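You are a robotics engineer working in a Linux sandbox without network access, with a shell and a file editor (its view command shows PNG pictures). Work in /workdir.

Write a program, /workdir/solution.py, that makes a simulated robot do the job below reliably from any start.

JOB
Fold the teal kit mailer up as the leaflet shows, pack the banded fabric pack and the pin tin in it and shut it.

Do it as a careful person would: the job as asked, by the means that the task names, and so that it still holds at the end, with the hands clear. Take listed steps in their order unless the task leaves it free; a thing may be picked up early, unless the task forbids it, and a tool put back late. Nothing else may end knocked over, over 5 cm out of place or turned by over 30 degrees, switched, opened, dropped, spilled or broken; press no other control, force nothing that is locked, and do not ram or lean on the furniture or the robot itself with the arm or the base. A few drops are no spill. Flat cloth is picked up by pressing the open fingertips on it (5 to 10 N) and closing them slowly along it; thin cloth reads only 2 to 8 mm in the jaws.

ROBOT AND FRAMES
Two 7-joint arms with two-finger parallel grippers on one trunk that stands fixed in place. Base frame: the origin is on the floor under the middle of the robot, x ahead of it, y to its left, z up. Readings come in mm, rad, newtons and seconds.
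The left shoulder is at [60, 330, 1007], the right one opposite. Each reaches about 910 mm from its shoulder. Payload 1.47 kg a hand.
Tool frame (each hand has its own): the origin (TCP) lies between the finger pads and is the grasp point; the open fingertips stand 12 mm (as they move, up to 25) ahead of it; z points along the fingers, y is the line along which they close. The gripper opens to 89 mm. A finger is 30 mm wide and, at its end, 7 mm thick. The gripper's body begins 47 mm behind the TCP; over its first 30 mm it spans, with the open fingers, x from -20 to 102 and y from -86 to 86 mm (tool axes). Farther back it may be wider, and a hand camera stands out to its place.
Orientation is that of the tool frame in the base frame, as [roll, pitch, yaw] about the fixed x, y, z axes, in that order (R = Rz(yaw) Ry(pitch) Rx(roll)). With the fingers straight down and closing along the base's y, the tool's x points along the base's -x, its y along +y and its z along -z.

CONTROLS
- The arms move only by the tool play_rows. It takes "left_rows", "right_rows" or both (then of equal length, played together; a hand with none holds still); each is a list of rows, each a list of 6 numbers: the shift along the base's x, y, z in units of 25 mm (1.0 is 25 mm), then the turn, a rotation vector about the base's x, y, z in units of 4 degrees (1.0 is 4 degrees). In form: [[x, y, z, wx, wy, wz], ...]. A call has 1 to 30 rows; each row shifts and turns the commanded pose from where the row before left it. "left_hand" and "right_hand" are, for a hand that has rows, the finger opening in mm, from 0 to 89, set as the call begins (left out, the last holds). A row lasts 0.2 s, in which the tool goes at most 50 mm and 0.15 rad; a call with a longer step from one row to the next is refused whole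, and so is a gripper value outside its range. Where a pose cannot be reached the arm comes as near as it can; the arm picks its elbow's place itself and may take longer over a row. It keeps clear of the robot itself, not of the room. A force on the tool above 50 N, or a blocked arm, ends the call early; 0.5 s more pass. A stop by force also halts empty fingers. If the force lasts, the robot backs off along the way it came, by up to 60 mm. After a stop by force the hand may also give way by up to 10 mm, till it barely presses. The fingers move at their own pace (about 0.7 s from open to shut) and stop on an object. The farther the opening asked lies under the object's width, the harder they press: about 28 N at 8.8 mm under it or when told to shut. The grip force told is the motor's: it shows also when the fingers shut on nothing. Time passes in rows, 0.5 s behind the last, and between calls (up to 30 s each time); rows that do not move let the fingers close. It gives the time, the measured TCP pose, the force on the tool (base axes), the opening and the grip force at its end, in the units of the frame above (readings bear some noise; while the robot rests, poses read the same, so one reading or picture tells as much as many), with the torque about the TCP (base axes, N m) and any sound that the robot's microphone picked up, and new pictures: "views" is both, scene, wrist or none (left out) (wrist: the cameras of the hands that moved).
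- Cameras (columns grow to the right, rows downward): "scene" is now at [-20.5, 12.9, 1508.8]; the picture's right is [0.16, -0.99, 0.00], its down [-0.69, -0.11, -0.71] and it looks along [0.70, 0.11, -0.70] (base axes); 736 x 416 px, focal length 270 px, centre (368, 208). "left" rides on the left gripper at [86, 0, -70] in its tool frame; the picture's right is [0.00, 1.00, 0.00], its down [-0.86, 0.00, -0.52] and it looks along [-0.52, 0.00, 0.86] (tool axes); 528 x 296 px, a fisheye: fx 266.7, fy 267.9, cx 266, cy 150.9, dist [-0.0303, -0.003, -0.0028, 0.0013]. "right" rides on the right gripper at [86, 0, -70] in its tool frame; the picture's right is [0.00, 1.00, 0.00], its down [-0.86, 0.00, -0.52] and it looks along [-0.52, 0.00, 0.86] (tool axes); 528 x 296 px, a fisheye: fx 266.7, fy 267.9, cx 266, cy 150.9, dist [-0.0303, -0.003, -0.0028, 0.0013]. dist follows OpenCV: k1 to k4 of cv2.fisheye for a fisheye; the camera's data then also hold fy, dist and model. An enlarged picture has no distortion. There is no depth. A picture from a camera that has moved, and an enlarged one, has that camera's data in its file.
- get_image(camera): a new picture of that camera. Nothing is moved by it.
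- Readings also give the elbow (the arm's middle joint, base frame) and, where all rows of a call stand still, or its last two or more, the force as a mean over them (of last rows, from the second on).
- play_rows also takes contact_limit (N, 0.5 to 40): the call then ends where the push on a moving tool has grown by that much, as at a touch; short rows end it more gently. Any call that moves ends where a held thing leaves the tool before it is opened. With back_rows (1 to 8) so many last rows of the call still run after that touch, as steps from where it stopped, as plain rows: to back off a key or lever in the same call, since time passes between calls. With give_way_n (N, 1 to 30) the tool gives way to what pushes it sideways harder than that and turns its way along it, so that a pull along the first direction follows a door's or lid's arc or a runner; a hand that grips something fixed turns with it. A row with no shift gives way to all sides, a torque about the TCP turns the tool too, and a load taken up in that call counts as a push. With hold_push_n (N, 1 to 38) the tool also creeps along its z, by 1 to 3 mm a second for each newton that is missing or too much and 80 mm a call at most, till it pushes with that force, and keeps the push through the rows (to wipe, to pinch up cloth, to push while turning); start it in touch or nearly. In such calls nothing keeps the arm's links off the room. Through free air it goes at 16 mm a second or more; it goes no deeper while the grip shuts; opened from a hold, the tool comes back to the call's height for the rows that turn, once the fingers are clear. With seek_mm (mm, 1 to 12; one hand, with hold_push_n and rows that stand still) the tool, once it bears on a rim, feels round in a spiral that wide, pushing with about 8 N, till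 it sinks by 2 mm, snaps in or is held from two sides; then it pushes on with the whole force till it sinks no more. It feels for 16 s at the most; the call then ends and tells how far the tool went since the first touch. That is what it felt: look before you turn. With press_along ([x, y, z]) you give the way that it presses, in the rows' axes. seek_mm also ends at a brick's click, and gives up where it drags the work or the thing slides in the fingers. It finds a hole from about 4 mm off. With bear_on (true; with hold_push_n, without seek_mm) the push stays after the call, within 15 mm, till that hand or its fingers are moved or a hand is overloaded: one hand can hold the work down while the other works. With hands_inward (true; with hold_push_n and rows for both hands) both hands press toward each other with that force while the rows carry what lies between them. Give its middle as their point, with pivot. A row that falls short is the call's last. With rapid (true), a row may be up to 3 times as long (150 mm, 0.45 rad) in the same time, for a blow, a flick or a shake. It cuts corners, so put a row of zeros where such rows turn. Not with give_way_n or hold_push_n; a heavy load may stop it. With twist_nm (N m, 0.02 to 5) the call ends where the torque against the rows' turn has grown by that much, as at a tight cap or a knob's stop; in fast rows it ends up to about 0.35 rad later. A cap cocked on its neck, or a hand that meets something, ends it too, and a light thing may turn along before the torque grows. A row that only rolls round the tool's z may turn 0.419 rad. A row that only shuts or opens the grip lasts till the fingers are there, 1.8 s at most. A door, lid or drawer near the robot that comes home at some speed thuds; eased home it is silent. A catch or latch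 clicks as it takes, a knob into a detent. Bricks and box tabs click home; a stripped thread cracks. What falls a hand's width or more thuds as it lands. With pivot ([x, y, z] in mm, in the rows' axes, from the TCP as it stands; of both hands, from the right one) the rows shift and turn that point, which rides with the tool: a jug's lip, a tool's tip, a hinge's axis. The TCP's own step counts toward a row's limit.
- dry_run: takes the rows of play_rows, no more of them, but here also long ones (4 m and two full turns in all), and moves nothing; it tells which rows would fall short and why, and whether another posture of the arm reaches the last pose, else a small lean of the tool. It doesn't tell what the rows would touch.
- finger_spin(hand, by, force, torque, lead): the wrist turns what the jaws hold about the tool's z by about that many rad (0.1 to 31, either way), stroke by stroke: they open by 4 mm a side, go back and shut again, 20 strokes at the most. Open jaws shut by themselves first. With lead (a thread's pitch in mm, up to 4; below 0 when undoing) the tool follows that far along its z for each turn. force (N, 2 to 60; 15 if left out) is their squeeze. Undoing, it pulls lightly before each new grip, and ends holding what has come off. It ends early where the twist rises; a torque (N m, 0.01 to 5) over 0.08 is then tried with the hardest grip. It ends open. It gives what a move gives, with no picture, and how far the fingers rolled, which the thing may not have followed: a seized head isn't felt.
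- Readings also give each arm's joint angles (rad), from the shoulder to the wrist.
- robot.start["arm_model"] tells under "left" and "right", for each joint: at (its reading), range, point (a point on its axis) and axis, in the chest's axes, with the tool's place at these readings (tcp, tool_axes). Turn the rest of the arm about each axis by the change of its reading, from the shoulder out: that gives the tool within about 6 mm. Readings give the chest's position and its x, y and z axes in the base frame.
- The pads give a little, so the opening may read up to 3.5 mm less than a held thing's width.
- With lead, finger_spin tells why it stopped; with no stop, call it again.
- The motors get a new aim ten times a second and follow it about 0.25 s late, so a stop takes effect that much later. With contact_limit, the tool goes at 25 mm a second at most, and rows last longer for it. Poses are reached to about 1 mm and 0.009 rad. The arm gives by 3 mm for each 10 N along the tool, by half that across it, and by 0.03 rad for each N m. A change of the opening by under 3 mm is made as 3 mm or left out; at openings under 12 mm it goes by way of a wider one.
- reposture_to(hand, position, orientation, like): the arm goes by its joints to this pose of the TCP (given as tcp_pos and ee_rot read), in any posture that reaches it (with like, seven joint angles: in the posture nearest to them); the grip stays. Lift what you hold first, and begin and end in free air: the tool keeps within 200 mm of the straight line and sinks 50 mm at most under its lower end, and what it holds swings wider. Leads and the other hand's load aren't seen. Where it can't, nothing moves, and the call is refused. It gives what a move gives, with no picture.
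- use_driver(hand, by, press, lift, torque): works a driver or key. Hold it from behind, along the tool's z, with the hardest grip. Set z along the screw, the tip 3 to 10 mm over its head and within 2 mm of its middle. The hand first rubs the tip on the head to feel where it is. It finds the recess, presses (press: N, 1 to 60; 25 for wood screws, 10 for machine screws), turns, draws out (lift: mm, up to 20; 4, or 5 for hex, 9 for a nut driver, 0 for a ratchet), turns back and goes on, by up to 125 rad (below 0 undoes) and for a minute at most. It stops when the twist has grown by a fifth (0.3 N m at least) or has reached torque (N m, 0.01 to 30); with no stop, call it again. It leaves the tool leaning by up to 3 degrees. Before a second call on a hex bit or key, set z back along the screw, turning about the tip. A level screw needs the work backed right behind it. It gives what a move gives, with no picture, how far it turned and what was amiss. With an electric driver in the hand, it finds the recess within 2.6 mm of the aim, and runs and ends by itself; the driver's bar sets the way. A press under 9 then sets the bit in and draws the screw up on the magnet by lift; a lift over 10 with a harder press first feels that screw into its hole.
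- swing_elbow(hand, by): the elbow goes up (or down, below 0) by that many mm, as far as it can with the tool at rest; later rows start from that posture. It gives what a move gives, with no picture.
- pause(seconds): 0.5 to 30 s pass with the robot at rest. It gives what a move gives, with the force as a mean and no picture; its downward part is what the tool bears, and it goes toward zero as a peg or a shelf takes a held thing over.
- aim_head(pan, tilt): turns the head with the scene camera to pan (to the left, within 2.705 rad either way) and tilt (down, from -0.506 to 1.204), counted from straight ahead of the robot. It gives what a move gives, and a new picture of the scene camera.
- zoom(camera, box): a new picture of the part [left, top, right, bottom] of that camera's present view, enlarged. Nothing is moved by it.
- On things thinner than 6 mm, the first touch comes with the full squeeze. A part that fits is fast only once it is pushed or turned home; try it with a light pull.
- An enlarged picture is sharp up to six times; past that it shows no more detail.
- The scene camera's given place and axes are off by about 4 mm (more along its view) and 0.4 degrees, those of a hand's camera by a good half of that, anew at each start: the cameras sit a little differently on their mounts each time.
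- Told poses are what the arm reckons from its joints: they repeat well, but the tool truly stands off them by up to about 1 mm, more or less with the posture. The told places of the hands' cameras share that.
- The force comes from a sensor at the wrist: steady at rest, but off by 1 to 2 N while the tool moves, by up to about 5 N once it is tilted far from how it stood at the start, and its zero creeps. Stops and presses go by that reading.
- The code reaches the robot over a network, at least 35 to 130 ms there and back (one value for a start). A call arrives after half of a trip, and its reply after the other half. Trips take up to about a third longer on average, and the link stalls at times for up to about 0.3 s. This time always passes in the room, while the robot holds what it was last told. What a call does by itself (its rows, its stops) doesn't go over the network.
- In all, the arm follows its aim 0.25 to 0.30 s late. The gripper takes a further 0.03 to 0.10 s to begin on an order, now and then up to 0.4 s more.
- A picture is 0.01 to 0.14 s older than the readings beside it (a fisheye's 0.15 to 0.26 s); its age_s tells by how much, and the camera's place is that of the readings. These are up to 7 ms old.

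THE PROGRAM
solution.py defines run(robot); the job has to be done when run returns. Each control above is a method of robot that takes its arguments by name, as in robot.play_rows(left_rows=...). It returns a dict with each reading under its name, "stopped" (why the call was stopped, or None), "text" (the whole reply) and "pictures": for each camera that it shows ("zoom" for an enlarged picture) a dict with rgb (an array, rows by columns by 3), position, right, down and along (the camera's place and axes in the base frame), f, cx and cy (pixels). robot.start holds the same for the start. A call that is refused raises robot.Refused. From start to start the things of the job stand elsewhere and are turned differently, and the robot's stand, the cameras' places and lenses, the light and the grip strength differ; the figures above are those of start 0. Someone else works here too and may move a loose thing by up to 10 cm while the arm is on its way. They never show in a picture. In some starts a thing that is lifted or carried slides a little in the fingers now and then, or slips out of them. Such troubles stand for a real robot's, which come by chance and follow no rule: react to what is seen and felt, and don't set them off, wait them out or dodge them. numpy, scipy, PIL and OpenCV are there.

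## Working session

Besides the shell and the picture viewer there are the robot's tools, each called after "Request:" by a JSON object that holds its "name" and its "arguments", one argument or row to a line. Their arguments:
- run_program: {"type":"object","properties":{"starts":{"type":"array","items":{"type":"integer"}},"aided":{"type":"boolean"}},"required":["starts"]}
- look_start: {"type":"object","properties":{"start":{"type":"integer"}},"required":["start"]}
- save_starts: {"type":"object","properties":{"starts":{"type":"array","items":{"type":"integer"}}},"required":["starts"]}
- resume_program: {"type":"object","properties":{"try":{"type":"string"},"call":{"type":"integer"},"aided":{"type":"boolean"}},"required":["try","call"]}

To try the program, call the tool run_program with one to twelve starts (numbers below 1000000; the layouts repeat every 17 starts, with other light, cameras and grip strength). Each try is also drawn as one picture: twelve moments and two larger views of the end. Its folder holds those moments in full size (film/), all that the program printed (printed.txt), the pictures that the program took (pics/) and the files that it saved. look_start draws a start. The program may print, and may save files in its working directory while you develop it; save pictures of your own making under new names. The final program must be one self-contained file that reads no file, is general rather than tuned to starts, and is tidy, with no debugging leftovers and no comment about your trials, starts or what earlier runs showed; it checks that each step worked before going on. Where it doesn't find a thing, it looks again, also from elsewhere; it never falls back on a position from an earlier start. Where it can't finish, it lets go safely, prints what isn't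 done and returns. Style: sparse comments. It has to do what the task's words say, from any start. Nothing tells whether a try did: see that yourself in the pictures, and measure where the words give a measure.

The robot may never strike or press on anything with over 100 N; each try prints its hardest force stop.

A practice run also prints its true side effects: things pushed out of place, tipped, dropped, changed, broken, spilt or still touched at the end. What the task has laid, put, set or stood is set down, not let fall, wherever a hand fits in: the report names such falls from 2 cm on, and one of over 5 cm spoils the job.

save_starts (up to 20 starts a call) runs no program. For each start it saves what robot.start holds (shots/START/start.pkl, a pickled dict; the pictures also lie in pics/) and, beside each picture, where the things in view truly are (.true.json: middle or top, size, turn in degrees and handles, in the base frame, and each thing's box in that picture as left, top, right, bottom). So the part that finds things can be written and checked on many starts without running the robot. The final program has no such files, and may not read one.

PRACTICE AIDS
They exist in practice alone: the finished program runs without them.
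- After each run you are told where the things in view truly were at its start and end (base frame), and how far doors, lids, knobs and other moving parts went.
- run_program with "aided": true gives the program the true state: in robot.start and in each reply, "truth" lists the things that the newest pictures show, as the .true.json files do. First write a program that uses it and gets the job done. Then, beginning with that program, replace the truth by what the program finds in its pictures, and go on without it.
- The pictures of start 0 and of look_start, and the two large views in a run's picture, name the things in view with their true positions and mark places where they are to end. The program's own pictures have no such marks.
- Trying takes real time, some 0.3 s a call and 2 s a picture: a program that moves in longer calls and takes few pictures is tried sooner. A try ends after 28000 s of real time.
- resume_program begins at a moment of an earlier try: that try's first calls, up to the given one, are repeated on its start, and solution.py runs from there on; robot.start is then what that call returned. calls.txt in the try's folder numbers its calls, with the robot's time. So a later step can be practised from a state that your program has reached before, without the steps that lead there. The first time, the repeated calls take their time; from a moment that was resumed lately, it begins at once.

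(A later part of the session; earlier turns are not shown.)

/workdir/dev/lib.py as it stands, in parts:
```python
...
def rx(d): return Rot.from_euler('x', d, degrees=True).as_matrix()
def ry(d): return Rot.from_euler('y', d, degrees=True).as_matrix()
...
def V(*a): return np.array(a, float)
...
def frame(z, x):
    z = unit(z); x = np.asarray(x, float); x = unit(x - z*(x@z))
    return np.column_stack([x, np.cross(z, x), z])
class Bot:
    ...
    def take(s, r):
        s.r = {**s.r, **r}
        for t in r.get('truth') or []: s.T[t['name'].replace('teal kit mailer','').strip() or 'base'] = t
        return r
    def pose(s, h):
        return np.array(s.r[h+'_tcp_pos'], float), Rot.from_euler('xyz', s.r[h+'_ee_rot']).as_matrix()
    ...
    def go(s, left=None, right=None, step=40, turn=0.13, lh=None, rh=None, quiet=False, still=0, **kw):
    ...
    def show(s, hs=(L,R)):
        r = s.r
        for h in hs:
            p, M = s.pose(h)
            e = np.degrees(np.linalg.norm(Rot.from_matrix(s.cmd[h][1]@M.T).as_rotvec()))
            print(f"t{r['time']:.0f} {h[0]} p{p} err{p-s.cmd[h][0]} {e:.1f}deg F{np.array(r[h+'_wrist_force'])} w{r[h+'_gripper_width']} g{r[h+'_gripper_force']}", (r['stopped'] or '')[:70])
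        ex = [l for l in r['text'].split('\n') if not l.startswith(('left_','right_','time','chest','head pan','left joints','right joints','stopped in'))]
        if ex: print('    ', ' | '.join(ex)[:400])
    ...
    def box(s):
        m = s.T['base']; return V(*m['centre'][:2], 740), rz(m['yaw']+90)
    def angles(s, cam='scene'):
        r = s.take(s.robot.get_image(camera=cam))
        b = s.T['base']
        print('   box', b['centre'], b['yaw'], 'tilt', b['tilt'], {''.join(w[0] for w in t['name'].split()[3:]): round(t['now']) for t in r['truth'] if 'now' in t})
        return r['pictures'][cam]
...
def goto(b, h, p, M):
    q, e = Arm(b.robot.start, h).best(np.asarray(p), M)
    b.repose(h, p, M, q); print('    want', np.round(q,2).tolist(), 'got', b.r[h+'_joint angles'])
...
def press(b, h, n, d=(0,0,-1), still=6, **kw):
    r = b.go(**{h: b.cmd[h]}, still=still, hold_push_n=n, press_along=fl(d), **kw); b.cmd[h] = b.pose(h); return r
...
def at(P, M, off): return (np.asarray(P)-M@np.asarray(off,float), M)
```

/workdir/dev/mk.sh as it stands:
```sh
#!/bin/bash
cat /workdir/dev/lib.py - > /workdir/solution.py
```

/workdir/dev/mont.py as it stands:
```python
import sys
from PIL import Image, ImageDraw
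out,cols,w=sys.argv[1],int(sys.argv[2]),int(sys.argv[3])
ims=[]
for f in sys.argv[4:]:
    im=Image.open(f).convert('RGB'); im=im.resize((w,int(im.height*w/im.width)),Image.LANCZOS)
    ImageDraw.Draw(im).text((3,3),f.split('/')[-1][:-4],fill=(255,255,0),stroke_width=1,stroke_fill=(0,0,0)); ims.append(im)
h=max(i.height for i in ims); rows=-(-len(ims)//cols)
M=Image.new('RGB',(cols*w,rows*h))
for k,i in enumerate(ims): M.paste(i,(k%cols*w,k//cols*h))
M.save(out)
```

```bash
cd /workdir/runs/014_start0; head -16 printed.txt | cut -c1-250; ls -l --time-style=full-iso solution.py film.png; ls pics | tail -4; python3 ../../dev/mont.py /tmp/m.png 3 528 film/0[3579]*.png film/1*.png 
```

```text
t4 l p[599.1  99.8 920.1] err[ 0.1 -0.2  0.1] 0.3deg F[ 0.  -0.2  0. ] w88.7 g0.0 
    want [0.59, 0.44, -0.23, 1.61, 0.11, 1.11, 0.4] got [0.586, 0.44, -0.225, 1.604, 0.112, 1.112, 0.401]
t10 l p[599.9  99.7 755. ] err[ 0.1 -0.2 -0.3] 0.1deg F[-3.9  1.8 10.2] w89.1 g0.1 
t14 l p[511.9   0.3 754.8] err[ 3.9  0.3 -0.2] 0.4deg F[ 2.1  3.2 11.4] w89.8 g1.0 
   box [536.0, 40.0, 742.0] -83.0 tilt 0 {'fw': 0, 'row': 0, 'rfe': 0, 'rwt': 0, 'bw': 0, 'rbe': 0, 'lfe': 0, 'riw': 0, 'low': 0, 'lbe': 0, 'lwt': 0, 'l': 0}
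t22 l p[553.9  97.  765.8] err[ 2.9  0.  -1. ] 0.5deg F[-0.5  1.6  9.3] w0.0 g22.2 
t25 r p[393.1 -22.5 841. ] err[-0.3  0.4  0.2] 0.4deg F[ 1.  -0.1  0.4] w88.7 g0.1 
    want [-0.72, -0.68, 1.7, 2.73, -0.09, -0.16, 2.72] got [-0.723, -0.686, 1.723, 2.733, 0.005, -0.155, 2.651]
t26 r p[418.9 -20.8 732.1] err[-1.5 -1.3 -1.4] 0.4deg F[-2.1 -1.2 -0.9] w0.0 g22.5 
5 [-0.2 -0.2 -2.8] Fn 2.81
20 [-1.  -1.9 -2.7] Fn 2.89
   box [539.0, 39.0, 746.0] -82.0 tilt 4 {'fw': 21, 'low': 0, 'rfe': 0, 'lbe': 0, 'bw': 4, 'lwt': 0, 'lfe': 0, 'liw': 0, 'row': 0, 'llw': 0, 'l': 0, 'rwt': 0}
   box [539.0, 39.0, 741.0] -81.0 tilt 0 {'fw': 7, 'low': 0, 'rfe': 0, 'lbe': 0, 'bw': 0, 'lwt': 0, 'lfe': 0, 'liw': 0, 'row': 0, 'llw': 0, 'l': 0, 'rwt': 0}
35 [-1.3 -0.8 -2.5] Fn 2.8
45 [-1.1 -0.9 -2.8] Fn 2.77
   box [540.0, 38.0, 746.0] -81.0 tilt 4 {'fw': 40, 'low': 0, 'rfe': 0, 'lbe': 0, 'bw': 4, 'lwt': 0, 'lfe': 0, 'liw': 0, 'row': 0, 'llw': 0, 'l': 0, 'rwt': 0}
-rw-r--r-- 1 agent agent 1755215 1970-01-01 00:00:00.000000000 +0000 film.png
-rw-r--r-- 1 agent agent    9276 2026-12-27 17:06:30.117739425 +0000 solution.py
063_right.json
063_right.png
066_right.json
066_right.png
```

View /tmp/m.png

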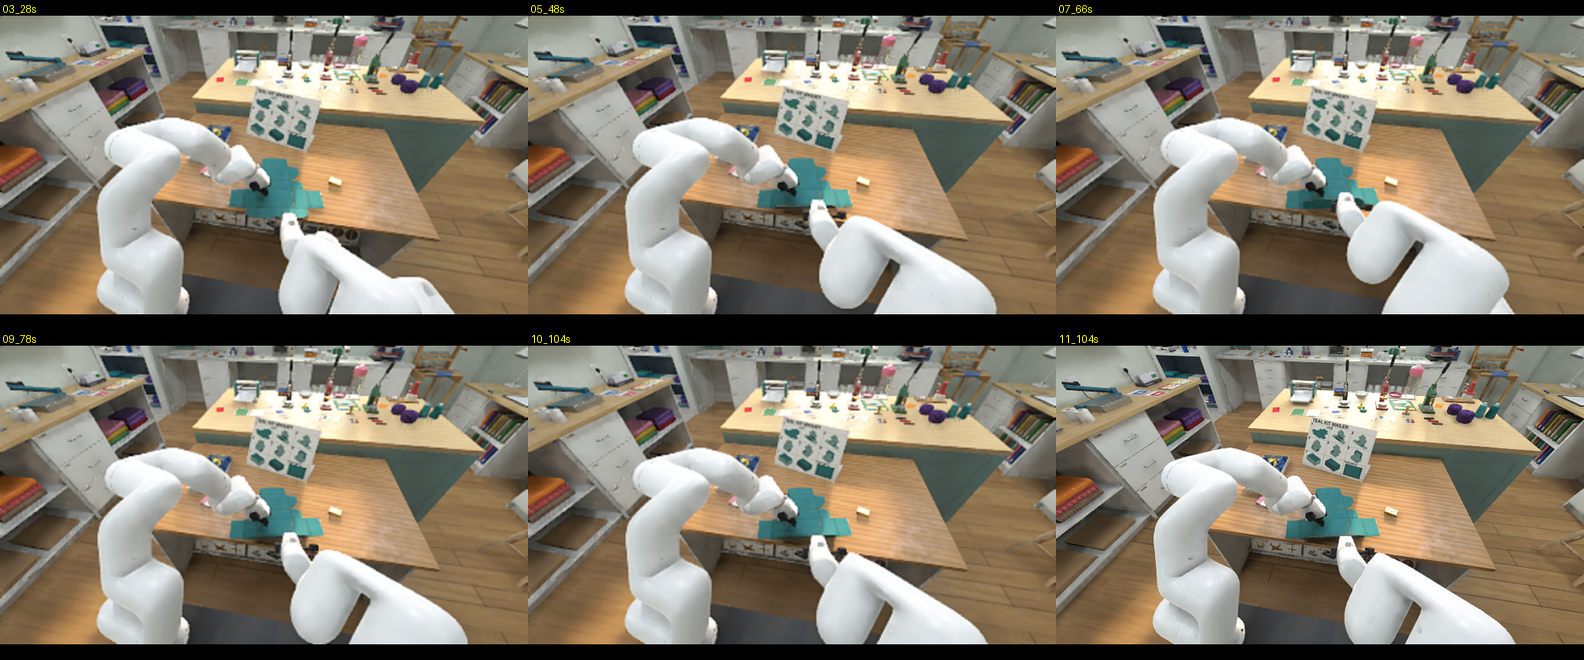

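```bash
cd /workdir/dev
./mk.sh <<'EOF'
def run(robot):
    b=Bot(robot)
    c,B=b.box()
    D=frame(V(0,0,-1),V(1,0,0))
    b.goto(L,c+V(0,0,180),D)
    sg=-1
    for w,M,f,step in ((89,D,4,8),(89,D,20,8),(89,D,10,2),(0,D,10,8),(0,ry(-25)@D,10,8),(0,rx(-30)@D,10,8),(60,ry(-25)@D,10,8),(89,D,10,20)):
        c,B=b.box()
        b.go(left=(c+V(0,0,42),M),lh=w,quiet=True,still=2)
        b.go(left=(c+V(0,0,5),M), contact_limit=2, step=4,quiet=True)
        b.press(L,f,quiet=True,still=4)
        p0=b.pose(L)[0]
        b.go(left=(p0+V(0,sg*50,0),M),step=step,hold_push_n=f,press_along=[0,0,-1],quiet=True); F=np.array(b.r['left_wrist_force']); b.cmd[L]=b.pose(L)
        p1=b.pose(L)[0]
        b.go(left=(b.cmd[L][0]+V(0,0,30),M),quiet=True)
        b.take(robot.get_image(camera='left')); c1,_=b.box()
        print(w,np.round(M[:,2],2),f,step,'hand',p1-p0,'blank',c1-c,b.T['base']['yaw'],F); sg=-sg
EOF
```

```text
(no output)
```

Request:
{"name": "run_program", "arguments": {
  "starts": [0,9],
  "aided": true
}}

```text
start 0: the program ran to its end; ended at 74 s after 49 calls; force stops 1, the hardest at 50 N; side effects: none; picture: runs/015_start0/film.png
truly, at the start (base frame, mm): teal kit mailer middle [599.0, 100.0, 741.0], turned -86.0 degrees; banded fabric pack middle [642.0, 407.0, 749.0], turned -108.0 degrees; teal kit mailer inside top [603.0, 100.0, 743.0], turned -86.0 degrees; pin tin middle [687.0, -251.0, 749.0], turned -109.0 degrees; teal kit mailer left front ear middle [505.0, 204.0, 741.0], turned to -0.0 degrees (shut 90.0, open 0.0); teal kit mailer left inner wall middle [586.0, 289.0, 741.0], turned to 0.0 degrees (shut 90.0, open 0.0); teal kit mailer left wall top middle [589.0, 255.0, 741.0], turned to 0.0 degrees (shut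 90.0, open 0.0); teal kit mailer left outer wall middle [591.0, 220.0, 741.0], turned to -0.0 degrees (shut 90.0, open 0.0); teal kit mailer front wall middle [511.0, 94.0, 741.0], turned to 0.0 degrees (shut 90.0, open 0.0); teal kit mailer left back ear middle [678.0, 216.0, 741.0], turned to 0.0 degrees (shut 90.0, open 0.0); teal kit mailer back wall middle [687.0, 106.0, 741.0], turned to -0.0 degrees (shut 90.0, open 0.0); teal kit mailer right front ear middle [520.0, -15.0, 741.0], turned to -0.0 degrees (shut 90.0, open 0.0); teal kit mailer left lid wing middle [767.0, 212.0, 741.0], turned to 0.0 degrees (shut 90.0, open 0.0); teal kit mailer right outer wall middle [607.0, -20.0, 741.0], turned to -0.0 degrees (shut 90.0, open 0.0)
truly, at the end (base frame, mm): teal kit mailer middle [624.0, 97.0, 741.0], turned -86.0 degrees; banded fabric pack middle [642.0, 407.0, 749.0], turned -108.0 degrees; teal kit mailer inside top [628.0, 97.0, 743.0], turned -86.0 degrees; pin tin middle [687.0, -251.0, 749.0], turned -109.0 degrees; teal kit mailer front wall middle [536.0, 91.0, 742.0], turned to 0.4 degrees (shut 90.0, open 0.0); teal kit mailer left outer wall middle [616.0, 216.0, 742.0], turned to 0.0 degrees (shut 90.0, open 0.0); teal kit mailer back wall middle [712.0, 102.0, 742.0], turned to 0.0 degrees (shut 90.0, open 0.0); teal kit mailer left front ear middle [530.0, 200.0, 742.0], turned to 0.4 degrees (shut 90.0, open 0.0); teal kit mailer left back ear middle [703.0, 212.0, 742.0], turned to 0.5 degrees (shut 90.0, open 0.0); teal kit mailer left wall top middle [614.0, 251.0, 742.0], turned to -0.0 degrees (shut 90.0, open 0.0); teal kit mailer right outer wall middle [632.0, -23.0, 742.0], turned to 0.1 degrees (shut 90.0, open 0.0); teal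 kit mailer left inner wall middle [611.0, 285.0, 742.0], turned to 0.0 degrees (shut 90.0, open 0.0); teal kit mailer right front ear middle [545.0, -19.0, 742.0], turned to 0.5 degrees (shut 90.0, open 0.0); teal kit mailer right back ear middle [718.0, -7.0, 742.0], turned to 0.5 degrees (shut 90.0, open 0.0); teal kit mailer lid middle [798.0, 108.0, 742.0], turned to -0.0 degrees (shut 90.0, open 0.0); teal kit mailer right wall top middle [634.0, -58.0, 742.0], turned to 0.0 degrees (shut 90.0, open 0.0)
truly, parts that move: teal kit mailer left front ear turns from 90 (shut) to 0 (open) degrees: -0 at the start, -0 to 0.4 on the way, 0.4 at the end; teal kit mailer left inner wall turns from 90 (shut) to 0 (open) degrees: 0 at the start, 0 to 0 on the way, 0 at the end; teal kit mailer left wall top turns from 90 (shut) to 0 (open) degrees: 0 at the start, -0.1 to 0 on the way, -0 at the end; teal kit mailer left outer wall turns from 90 (shut) to 0 (open) degrees: -0 at the start, -0 to 0.3 on the way, 0 at the end; teal kit mailer front wall turns from 90 (shut) to 0 (open) degrees: 0 at the start, 0 to 0.4 on the way, 0.4 at the end; teal kit mailer left back ear turns from 90 (shut) to 0 (open) degrees: 0 at the start, 0 to 0.5 on the way, 0.5 at the end; teal kit mailer back wall turns from 90 (shut) to 0 (open) degrees: -0 at the start, -0 to -0 on the way, 0 at the end; teal kit mailer right front ear turns from 90 (shut) to 0 (open) degrees: -0 at the start, -0 to 0.5 on the way, 0.5 at the end
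t4 l p[599.  100.  919.5] err[ 0.   0.  -0.5] 0.3deg F[ 0.  -0.2  0. ] w88.7 g0.0 
    want [0.59, 0.44, -0.23, 1.61, 0.11, 1.11, 0.33] got [0.585, 0.436, -0.22, 1.611, 0.101, 1.105, 0.342]
89 [ 0.  0. -1.] 4 8 hand [ -1.1 -49.1   0. ] blank [  1. -19.   0.] -85.0 [-0.8  1.7  4. ]
89 [ 0.  0. -1.] 20 8 hand [ 4.6 40.1 -1.9] blank [ 6. 21.  0.] -86.0 [-2.6 -7.4 21.2]
89 [ 0.  0. -1.] 10 2 hand [  2.  -47.5  -0.3] blank [  4. -27.   0.] -85.0 [-0.5  4.1 10. ]
0 [ 0.  0. -1.] 10 8 hand [ 1.2 45.9  0. ] blank [ 3. 25.  0.] -86.0 [-1.8 -2.9  9.4]
0 [ 0.4  0.  -0.9] 10 8 hand [  0.9 -47.4   0.1] blank [  4. -29.   0.] -85.0 [-1.1  3.6  9.2]
0 [ 0.  -0.5 -0.9] 10 8 hand [ 0.4 45.3  0.1] blank [ 3. 28.  0.] -86.0 [-2.3 -3.3 13.2]
60 [ 0.4  0.  -0.9] 10 8 hand [  1.3 -46.   -0.1] blank [  1. -24.   0.] -85.0 [-1.3  3.4  9.9]
89 [ 0.  0. -1.] 10 20 hand [ 0.2 47.3 -0.2] blank [ 3. 22.  0.] -86.0 [-0.7 -2.8  7.5]

start 9: the program ran to its end; ended at 74 s after 49 calls; force stops 1, the hardest at 50 N; side effects: none; picture: runs/015_start9/film.png
truly, at the start (base frame, mm): teal kit mailer middle [590.0, 31.0, 741.0], turned -95.0 degrees; banded fabric pack middle [557.0, 332.0, 749.0], turned 37.0 degrees; teal kit mailer inside top [594.0, 31.0, 743.0], turned -95.0 degrees; pin tin middle [605.0, -333.0, 749.0], turned -110.0 degrees; teal kit mailer left front ear middle [514.0, 148.0, 741.0], turned to -0.0 degrees (shut 90.0, open 0.0); teal kit mailer front wall middle [503.0, 39.0, 741.0], turned to 0.0 degrees (shut 90.0, open 0.0); teal kit mailer left outer wall middle [601.0, 151.0, 741.0], turned to -0.0 degrees (shut 90.0, open 0.0); teal kit mailer left wall top middle [604.0, 185.0, 741.0], turned to 0.0 degrees (shut 90.0, open 0.0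); teal kit mailer left inner wall middle [608.0, 219.0, 741.0], turned to 0.0 degrees (shut 90.0, open 0.0); teal kit mailer right front ear middle [494.0, -71.0, 741.0], turned to -0.0 degrees (shut 90.0, open 0.0); teal kit mailer left back ear middle [687.0, 133.0, 741.0], turned to 0.0 degrees (shut 90.0, open 0.0); teal kit mailer back wall middle [678.0, 23.0, 741.0], turned to -0.0 degrees (shut 90.0, open 0.0); teal kit mailer right outer wall middle [579.0, -88.0, 741.0], turned to -0.0 degrees (shut 90.0, open 0.0); teal kit mailer right wall top middle [576.0, -123.0, 741.0], turned to 0.0 degrees (shut 90.0, open 0.0); teal kit mailer right back ear middle [667.0, -86.0, 741.0], turned to 0.0 degrees (shut 90.0, open 0.0); teal kit mailer left lid wing middle [773.0, 115.0, 741.0], turned to 0.0 degrees (shut 90.0, open 0.0)
truly, at the end (base frame, mm): teal kit mailer middle [610.0, 17.0, 741.0], turned -95.0 degrees; banded fabric pack middle [557.0, 332.0, 749.0], turned 37.0 degrees; teal kit mailer inside top [614.0, 16.0, 743.0], turned -95.0 degrees; pin tin middle [605.0, -333.0, 749.0], turned -110.0 degrees; teal kit mailer front wall middle [523.0, 24.0, 742.0], turned to 0.3 degrees (shut 90.0, open 0.0); teal kit mailer left outer wall middle [620.0, 136.0, 742.0], turned to 0.0 degrees (shut 90.0, open 0.0); teal kit mailer back wall middle [698.0, 9.0, 742.0], turned to 0.0 degrees (shut 90.0, open 0.0); teal kit mailer left front ear middle [533.0, 134.0, 742.0], turned to 0.3 degrees (shut 90.0, open 0.0); teal kit mailer left back ear middle [706.0, 119.0, 742.0], turned to 0.4 degrees (shut 90.0, open 0.0); teal kit mailer left wall top middle [623.0, 171.0, 742.0], turned to -0.1 degrees (shut 90.0, open 0.0); teal kit mailer right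 outer wall middle [600.0, -103.0, 742.0], turned to 0.1 degrees (shut 90.0, open 0.0); teal kit mailer right front ear middle [514.0, -86.0, 742.0], turned to 0.0 degrees (shut 90.0, open 0.0); teal kit mailer left inner wall middle [626.0, 205.0, 742.0], turned to -0.0 degrees (shut 90.0, open 0.0); teal kit mailer right back ear middle [687.0, -100.0, 742.0], turned to 0.1 degrees (shut 90.0, open 0.0); teal kit mailer lid middle [784.0, 2.0, 742.0], turned to -0.0 degrees (shut 90.0, open 0.0); teal kit mailer right wall top middle [597.0, -138.0, 742.0], turned to 0.1 degrees (shut 90.0, open 0.0)
truly, parts that move: teal kit mailer left front ear turns from 90 (shut) to 0 (open) degrees: -0 at the start, -0 to 0.3 on the way, 0.3 at the end; teal kit mailer front wall turns from 90 (shut) to 0 (open) degrees: 0 at the start, 0 to 0.3 on the way, 0.3 at the end; teal kit mailer left outer wall turns from 90 (shut) to 0 (open) degrees: -0 at the start, -0 to 0.3 on the way, 0 at the end; teal kit mailer left wall top turns from 90 (shut) to 0 (open) degrees: 0 at the start, -0.1 to 0 on the way, -0.1 at the end; teal kit mailer left inner wall turns from 90 (shut) to 0 (open) degrees: 0 at the start, 0 to 0 on the way, -0 at the end; teal kit mailer right front ear turns from 90 (shut) to 0 (open) degrees: -0 at the start, -0 to -0 on the way, 0 at the end; teal kit mailer left back ear turns from 90 (shut) to 0 (open) degrees: 0 at the start, 0 to 0.4 on the way, 0.4 at the end; teal kit mailer back wall turns from 90 (shut) to 0 (open) degrees: -0 at the start, -0 to -0 on the way, 0 at the end
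t4 l p[589.7  30.9 920. ] err[-0.3 -0.1  0. ] 0.2deg F[-0.3 -0.1  0.1] w88.8 g0.0 
    want [0.65, 0.52, -0.18, 1.49, 0.1, 1.15, 0.45] got [0.641, 0.513, -0.166, 1.487, 0.089, 1.148, 0.457]
89 [ 0.  0. -1.] 4 8 hand [ -1.4 -48.7   0. ] blank [  1. -17.   0.] -95.0 [-0.3  1.9  3.7]
89 [ 0.  0. -1.] 20 8 hand [ 1.2 13.1  0.6] blank [3. 6. 0.] -95.0 [-0.4  0.4  2.5]
89 [ 0.  0. -1.] 10 2 hand [  1.3 -47.6  -0.7] blank [  3. -28.   0.] -94.0 [-0.8  3.7  8.9]
0 [ 0.  0. -1.] 10 8 hand [ 0.3 45.5  0.2] blank [ 3. 24.  0.] -95.0 [-1.  -3.7  8.7]
0 [ 0.4  0.  -0.9] 10 8 hand [  1.8 -46.8   0. ] blank [  4. -30.   0.] -93.0 [-0.4  3.9  8.6]
0 [ 0.  -0.5 -0.9] 10 8 hand [ 0.3 44.6 -0.2] blank [ 2. 29.  0.] -95.0 [-0.9 -4.9 11. ]
60 [ 0.4  0.  -0.9] 10 8 hand [  1.6 -45.3   0. ] blank [  2. -22.   0.] -93.0 [-0.6  3.5  9.9]
89 [ 0.  0. -1.] 10 20 hand [ 0.3 46.8 -0.7] blank [ 2. 24.  0.] -95.0 [-0.6 -3.3  8. ]
```

```bash
cd /workdir/dev
./mk.sh <<'EOF'
def run(robot):
    b=Bot(robot); b.angles('right')
    c,B=b.box()
    W=lambda u,v,z: c+B@V(u,v,z)
    D=frame(V(0,0,-1),V(1,0,0))
    DL=B@rx(-35)@D
    b.go(left=[(b.cmd[L][0]+V(0,0,30),b.cmd[L][1]),at(W(60,70,15),DL,V(0,0,25))],quiet=True)
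    b.go(left=at(W(60,70,-8),DL,V(0,0,25)), contact_limit=3, step=2,quiet=True)
    b.go(left=(b.pose(L)[0]+V(-3,0,0),DL),step=1,still=8,hold_push_n=12,press_along=[0,0,-1],bear_on=True)
    DR=B@ry(-10)@frame(V(0,0,-1),V(0,-1,0))
    def P(a,r=50,g=0):
        t=np.radians(a); return at(W(-56.5-r*np.cos(t)-(6.5+g)*np.sin(t),-30,1.5+r*np.sin(t)-(6.5+g)*np.cos(t)),DR,V(0,0,20))
    b.go(right=[P(40,70),P(50)])
    a=50
    def ang():
        b.take(robot.get_image(camera='right')); return b.T['front wall']['now']
    for top in (120,140,155,170,180,180,188):
        b.go(right=[P(x) for x in np.linspace(a,top,13)[1:]],still=3,quiet=True); a=top
        t=np.radians(a); F=B.T@np.array(b.r['right_wrist_force']); m=ang()
        back=55
        b.go(right=[P(x) for x in np.linspace(a,back,13)[1:]],still=3,quiet=True); a=back
        print(top,F,'max',m,'rest',ang(),b.T['base']['centre'],b.T['base']['yaw'])
    b.take(robot.pause(seconds=20)); print(ang())
EOF
```

```text
(no output)
```

Request:
{"name": "resume_program", "arguments": {
  "try": "runs/014_start0",
  "call": 49,
  "aided": true
}}

```text
start 0: the program ran to its end; ended at 164 s after 35 calls; force stops 1, the hardest at 50 N; side effects: kit box is still touched; picture: runs/016_start0/film.png
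truly, at the start (base frame, mm): teal kit mailer middle [599.0, 100.0, 741.0], turned -86.0 degrees; banded fabric pack middle [642.0, 407.0, 749.0], turned -108.0 degrees; teal kit mailer inside top [603.0, 100.0, 743.0], turned -86.0 degrees; pin tin middle [687.0, -251.0, 749.0], turned -109.0 degrees; teal kit mailer left front ear middle [505.0, 204.0, 741.0], turned to -0.0 degrees (shut 90.0, open 0.0); teal kit mailer left inner wall middle [586.0, 289.0, 741.0], turned to 0.0 degrees (shut 90.0, open 0.0); teal kit mailer left wall top middle [589.0, 255.0, 741.0], turned to 0.0 degrees (shut 90.0, open 0.0); teal kit mailer left outer wall middle [591.0, 220.0, 741.0], turned to -0.0 degrees (shut 90.0, open 0.0); teal kit mailer front wall middle [511.0, 94.0, 741.0], turned to 0.0 degrees (shut 90.0, open 0.0); teal kit mailer left back ear middle [678.0, 216.0, 741.0], turned to 0.0 degrees (shut 90.0, open 0.0); teal kit mailer back wall middle [687.0, 106.0, 741.0], turned to -0.0 degrees (shut 90.0, open 0.0); teal kit mailer right front ear middle [520.0, -15.0, 741.0], turned to -0.0 degrees (shut 90.0, open 0.0); teal kit mailer left lid wing middle [767.0, 212.0, 741.0], turned to 0.0 degrees (shut 90.0, open 0.0); teal kit mailer right outer wall middle [607.0, -20.0, 741.0], turned to -0.0 degrees (shut 90.0, open 0.0)
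truly, at the end (base frame, mm): teal kit mailer middle [592.0, 37.0, 741.0], turned -58.0 degrees; banded fabric pack middle [642.0, 407.0, 749.0], turned -108.0 degrees; teal kit mailer inside top [595.0, 39.0, 743.0], turned -58.0 degrees; pin tin middle [687.0, -251.0, 749.0], turned -109.0 degrees; teal kit mailer left back ear middle [606.0, 176.0, 742.0], turned to 0.7 degrees (shut 90.0, open 0.0); teal kit mailer left outer wall middle [527.0, 138.0, 742.0], turned to 0.2 degrees (shut 90.0, open 0.0); teal kit mailer left wall top middle [509.0, 168.0, 742.0], turned to -0.1 degrees (shut 90.0, open 0.0); teal kit mailer front wall middle [541.0, 5.0, 772.0], turned to 83.7 degrees (shut 90.0, open 0.0); teal kit mailer back wall middle [666.0, 84.0, 741.0], turned to 0.0 degrees (shut 90.0, open 0.0); teal kit mailer left front ear middle [479.0, 95.0, 771.0], turned to -8.5 degrees (shut 90.0, open 0.0); teal kit mailer left inner wall middle [490.0, 196.0, 742.0], turned to -0.1 degrees (shut 90.0, open 0.0); teal kit mailer left lid wing middle [685.0, 215.0, 742.0], turned to 0.3 degrees (shut 90.0, open 0.0); teal kit mailer lid middle [739.0, 131.0, 742.0], turned to -0.0 degrees (shut 90.0, open 0.0); teal kit mailer right front ear middle [597.0, -90.0, 771.0], turned to -8.5 degrees (shut 90.0, open 0.0); teal kit mailer right back ear middle [724.0, -9.0, 742.0], turned to 0.6 degrees (shut 90.0, open 0.0); teal kit mailer right outer wall middle [656.0, -64.0, 742.0], turned to 0.1 degrees (shut 90.0, open 0.0)
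truly, parts that move: teal kit mailer left front ear turns from 90 (shut) to 0 (open) degrees: -0 at the start, -24.2 to -0 on the way, -8.5 at the end; teal kit mailer left inner wall turns from 90 (shut) to 0 (open) degrees: 0 at the start, -0.1 to 0 on the way, -0.1 at the end; teal kit mailer left wall top turns from 90 (shut) to 0 (open) degrees: 0 at the start, -0.1 to 0 on the way, -0.1 at the end; teal kit mailer left outer wall turns from 90 (shut) to 0 (open) degrees: -0 at the start, -0 to 0.5 on the way, 0.2 at the end; teal kit mailer front wall turns from 90 (shut) to 0 (open) degrees: 0 at the start, 0 to 145.8 on the way, 83.7 at the end; teal kit mailer left back ear turns from 90 (shut) to 0 (open) degrees: 0 at the start, 0 to 0.8 on the way, 0.7 at the end; teal kit mailer back wall turns from 90 (shut) to 0 (open) degrees: -0 at the start, -0 to 4.4 on the way, 0 at the end; teal kit mailer right front ear turns from 90 (shut) to 0 (open) degrees: -0 at the start, -24.2 to 0.3 on the way, -8.5 at the end
   box [543.0, 38.0, 741.0] -78.0 tilt 0 {'fw': 65, 'low': 0, 'lbe': 0, 'bw': 0, 'rfe': 0, 'lwt': 0, 'lfe': 0, 'liw': 0, 'row': 0, 'llw': 0, 'l': 0, 'rbe': 0}
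t89 l p[579.3 133.6 764.9] err[ 2.6 -0.3 -0.9] 0.4deg F[-1.4  1.5 12.6] w0.0 g22.1 
t91 r p[453.8 -11.  794.8] err[-0.5  0.5 -0.5] 0.2deg F[-0.4 -0.1 -0.2] w0.0 g22.4 
120 [-2.7 -1.3  0.3] max 118.3 rest 67.0 [548.0, 36.0, 742.0] -76.0
140 [-1.5  0.9  2.2] max 132.2 rest 72.5 [553.0, 35.0, 742.0] -73.0
155 [-4.6  0.8  8.2] max 141.6 rest 78.0 [556.0, 34.0, 742.0] -71.0
170 [-0.8  0.2  2.9] max 134.4 rest 78.7 [568.0, 35.0, 741.0] -69.0
180 [-7.5 -1.1 21.2] max 145.8 rest 82.2 [581.0, 36.0, 741.0] -63.0
180 [-8.1 -1.5 17.1] max 143.3 rest 82.8 [587.0, 36.0, 741.0] -60.0
188 [-10.6  -3.   24.8] max 144.5 rest 83.7 [592.0, 37.0, 741.0] -58.0
83.7
```

```bash
cd /workdir/dev
./mk.sh <<'EOF'
def run(robot):
    b=Bot(robot); b.angles('right')
    c,B=b.box()
    W=lambda u,v,z: c+B@V(u,v,z)
    D=frame(V(0,0,-1),V(1,0,0))
    def ang(n='front wall'):
        b.take(robot.get_image(camera='right')); return b.T.get(n,{}).get('now')
    DR=B@ry(-45)@frame(V(0,0,-1),V(0,-1,0))
    def P(a,r=50,g=0):
        t=np.radians(a); return at(W(-56.5-r*np.cos(t)-(6.5+g)*np.sin(t),10,1.5+r*np.sin(t)-(6.5+g)*np.cos(t)),DR,V(0,0,20))
    b.go(right=[P(x) for x in np.linspace(45,125,13)],still=3); print(ang())
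    for k in range(2):
        b.take(robot.pause(seconds=30)); b.show([R])
    print(ang())
    b.go(right=[P(x) for x in np.linspace(125,45,13)],still=3); print(ang())
    # side wall by its end
    DR=B@frame(V(0,0,-1),V(0,-1,0))
    b.go(right=[(b.cmd[R][0]+V(-20,0,100),b.cmd[R][1]),(W(0,-242,120),DR),(W(0,-242,35),DR)])
    b.go(right=(W(0,-242,15),DR), contact_limit=2, step=2)
    p=b.pose(R)[0]+V(0,0,0.2)
    for k in range(4,14):
        b.go(right=(p+B@V(0,k,0),DR),step=1,still=2)
        if b.r['right_wrist_force'][1]<-3: break
    p=b.cmd[R][0]
    for k in range(1,9):
        z=4*k
        b.go(right=(p+B@V(0,125-np.sqrt(125**2-z*z)+0.15*k,z),DR),step=.7,still=2)
        if k%4==0: b.angles('right')
EOF
```

```text
(no output)
```

Request:
{"name": "resume_program", "arguments": {
  "try": "runs/014_start0",
  "call": 49,
  "aided": true
}}

```text
start 0: the program ran to its end; ended at 185 s after 26 calls; force stops 0; side effects: kit box is still touched; picture: runs/017_start0/film.png
truly, at the start (base frame, mm): teal kit mailer middle [599.0, 100.0, 741.0], turned -86.0 degrees; banded fabric pack middle [642.0, 407.0, 749.0], turned -108.0 degrees; teal kit mailer inside top [603.0, 100.0, 743.0], turned -86.0 degrees; pin tin middle [687.0, -251.0, 749.0], turned -109.0 degrees; teal kit mailer left front ear middle [505.0, 204.0, 741.0], turned to -0.0 degrees (shut 90.0, open 0.0); teal kit mailer left inner wall middle [586.0, 289.0, 741.0], turned to 0.0 degrees (shut 90.0, open 0.0); teal kit mailer left wall top middle [589.0, 255.0, 741.0], turned to 0.0 degrees (shut 90.0, open 0.0); teal kit mailer left outer wall middle [591.0, 220.0, 741.0], turned to -0.0 degrees (shut 90.0, open 0.0); teal kit mailer front wall middle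 [511.0, 94.0, 741.0], turned to 0.0 degrees (shut 90.0, open 0.0); teal kit mailer left back ear middle [678.0, 216.0, 741.0], turned to 0.0 degrees (shut 90.0, open 0.0); teal kit mailer back wall middle [687.0, 106.0, 741.0], turned to -0.0 degrees (shut 90.0, open 0.0); teal kit mailer right front ear middle [520.0, -15.0, 741.0], turned to -0.0 degrees (shut 90.0, open 0.0); teal kit mailer left lid wing middle [767.0, 212.0, 741.0], turned to 0.0 degrees (shut 90.0, open 0.0); teal kit mailer right outer wall middle [607.0, -20.0, 741.0], turned to -0.0 degrees (shut 90.0, open 0.0)
truly, at the end (base frame, mm): teal kit mailer middle [543.0, 38.0, 741.0], turned -78.0 degrees; banded fabric pack middle [642.0, 407.0, 749.0], turned -108.0 degrees; teal kit mailer inside top [547.0, 39.0, 743.0], turned -78.0 degrees; pin tin middle [687.0, -251.0, 749.0], turned -109.0 degrees; teal kit mailer right inner wall middle [582.0, -147.0, 742.0], turned to 0.0 degrees (shut 90.0, open 0.0); teal kit mailer left outer wall middle [519.0, 156.0, 742.0], turned to 0.2 degrees (shut 90.0, open 0.0); teal kit mailer left back ear middle [606.0, 164.0, 742.0], turned to 0.2 degrees (shut 90.0, open 0.0); teal kit mailer back wall middle [630.0, 56.0, 741.0], turned to 0.0 degrees (shut 90.0, open 0.0); teal kit mailer right wall top middle [575.0, -113.0, 742.0], turned to -0.2 degrees (shut 90.0, open 0.0); teal kit mailer front wall middle [479.0, 25.0, 771.0], turned to 72.9 degrees (shut 90.0, open 0.0); teal kit mailer left front ear middle [457.0, 132.0, 770.0], turned to 0.0 degrees (shut 90.0, open 0.0); teal kit mailer left wall top middle [512.0, 190.0, 742.0], turned to -0.0 degrees (shut 90.0, open 0.0); teal kit mailer right outer wall middle [568.0, -79.0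, 742.0], turned to 0.2 degrees (shut 90.0, open 0.0); teal kit mailer right front ear middle [502.0, -83.0, 770.0], turned to 0.2 degrees (shut 90.0, open 0.0); teal kit mailer left inner wall middle [505.0, 223.0, 742.0], turned to -0.0 degrees (shut 90.0, open 0.0); teal kit mailer right back ear middle [651.0, -52.0, 742.0], turned to 0.2 degrees (shut 90.0, open 0.0)
truly, parts that move: teal kit mailer left front ear turns from 90 (shut) to 0 (open) degrees: -0 at the start, -0 to -0 on the way, 0 at the end; teal kit mailer left inner wall turns from 90 (shut) to 0 (open) degrees: 0 at the start, 0 to 0 on the way, -0 at the end; teal kit mailer left wall top turns from 90 (shut) to 0 (open) degrees: 0 at the start, 0 to 0 on the way, -0 at the end; teal kit mailer left outer wall turns from 90 (shut) to 0 (open) degrees: -0 at the start, -0 to 0.2 on the way, 0.2 at the end; teal kit mailer front wall turns from 90 (shut) to 0 (open) degrees: 0 at the start, 0 to 123.5 on the way, 72.9 at the end; teal kit mailer left back ear turns from 90 (shut) to 0 (open) degrees: 0 at the start, 0 to 0.2 on the way, 0.2 at the end; teal kit mailer back wall turns from 90 (shut) to 0 (open) degrees: -0 at the start, -0 to -0 on the way, 0 at the end; teal kit mailer right front ear turns from 90 (shut) to 0 (open) degrees: -0 at the start, -0 to 0.2 on the way, 0.2 at the end
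   box [543.0, 38.0, 741.0] -78.0 tilt 0 {'fw': 65, 'low': 0, 'lbe': 0, 'bw': 0, 'rfe': 0, 'lwt': 0, 'lfe': 0, 'liw': 0, 'row': 0, 'llw': 0, 'l': 0, 'rbe': 0}
t87 r p[494.3  38.4 800.9] err[-0.4  0.5  0.6] 0.2deg F[-2.  -0.3  0.3] w0.0 g23.0 
123.5
t118 r p[494.3  38.  800.8] err[-0.4  0.1  0.5] 0.1deg F[-1.1  0.2  1.8] w0.0 g22.8 
t149 r p[494.3  37.9 800.8] err[-0.4 -0.   0.5] 0.1deg F[-1.1 -0.1  1.6] w0.0 g23.0 
123.5
t153 r p[432.8  25.1 786.7] err[0.1 0.3 0.3] 0.0deg F[ 1.  -0.3  0.5] w0.0 g22.8 
73.0
t156 r p[ 593.5 -198.5  775.1] err[0.2 0.2 0.1] 0.2deg F[-0.3  0.   0.2] w0.0 g22.7 
t158 r p[ 593.3 -197.9  763.6] err[0. 0. 0.] 0.0deg F[-0.6 -0.1  0.4] w0.0 g22.8 stopped in row 7 (right hand): the force on the tool changed by as muc
t160 r p[ 592.3 -194.7  763.7] err[-0.2 -0.7 -0.1] 0.4deg F[-0.2  0.  -0.1] w0.0 g22.5 
t162 r p[ 592.1 -193.7  764.1] err[-0.2 -0.7  0.3] 0.4deg F[-0.4 -0.1  0. ] w0.0 g22.5 
t163 r p[ 592.4 -191.8  763.8] err[ 0.3  0.2 -0. ] 0.3deg F[-0.3 -0.2  0.3] w0.0 g22.7 
t164 r p[ 592.2 -190.6  763.8] err[ 0.4  0.5 -0. ] 0.3deg F[-0.2 -0.4  0.2] w0.0 g22.9 
t165 r p[ 592.2 -190.6  763.9] err[ 0.6 -0.5  0.1] 0.4deg F[ 0.2 -2.5  0.1] w0.0 g22.3 
t167 r p[ 592.1 -190.5  764. ] err[ 0.7 -1.4  0.2] 0.5deg F[ 0.4 -3.6  0.1] w0.0 g22.1 
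t169 r p[ 592.  -190.5  768. ] err[ 0.6 -1.6  0.2] 0.5deg F[ 0.2 -3.2 -0.3] w0.0 g22.2 
t171 r p[ 591.9 -190.3  771.8] err[ 0.6 -1.7 -0. ] 0.6deg F[ 0.2 -3.2 -0.3] w0.0 g21.9 
t173 r p[ 591.8 -189.8  775.8] err[ 0.6 -1.7 -0. ] 0.6deg F[ 0.6 -3.5 -0.3] w0.0 g22.2 
t176 r p[ 591.7 -189.   779.9] err[ 0.6 -1.5  0.1] 0.6deg F[ 0.3 -3.2 -0.2] w0.0 g22.2 
   box [543.0, 38.0, 741.0] -78.0 tilt 0 {'riw': 5, 'low': 0, 'rwt': 5, 'lbe': 0, 'bw': 0, 'fw': 73, 'lfe': 0, 'lwt': 0, 'row': 2, 'liw': 0, 'rfe': 0, 'rbe': 0}
t178 r p[ 591.5 -188.1  784. ] err[ 0.6 -1.3  0.2] 0.6deg F[ 0.2 -3.  -0.2] w0.0 g22.0 
t180 r p[ 592.1 -185.8  788.5] err[1.3 0.1 0.7] 0.3deg F[-0.5 -0.1  0.3] w0.0 g23.1 
t182 r p[ 592.1 -184.4  793.2] err[1.5 0.6 1.4] 0.3deg F[-0.3  0.  -0.2] w0.0 g22.5 
t185 r p[ 591.4 -183.2  797.6] err[1.1 0.6 1.8] 0.4deg F[-0.5  0.  -0.3] w0.0 g22.4 
   box [543.0, 38.0, 741.0] -78.0 tilt 0 {'riw': 0, 'low': 0, 'lbe': 0, 'bw': 0, 'rwt': 0, 'fw': 73, 'lfe': 0, 'lwt': 0, 'row': 0, 'rfe': 0, 'liw': 0, 'rbe': 0}
```

```bash
cd /workdir
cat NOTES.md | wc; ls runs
```

```text
     18     379    2328
002_start0
003_start0
004_start0
005_start0
006_start0
007_start0
008_start0
009_start0
010_start0
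011_start0
012_start0
013_start0
014_start0
015_start0
015_start9
016_start0
017_start0
```

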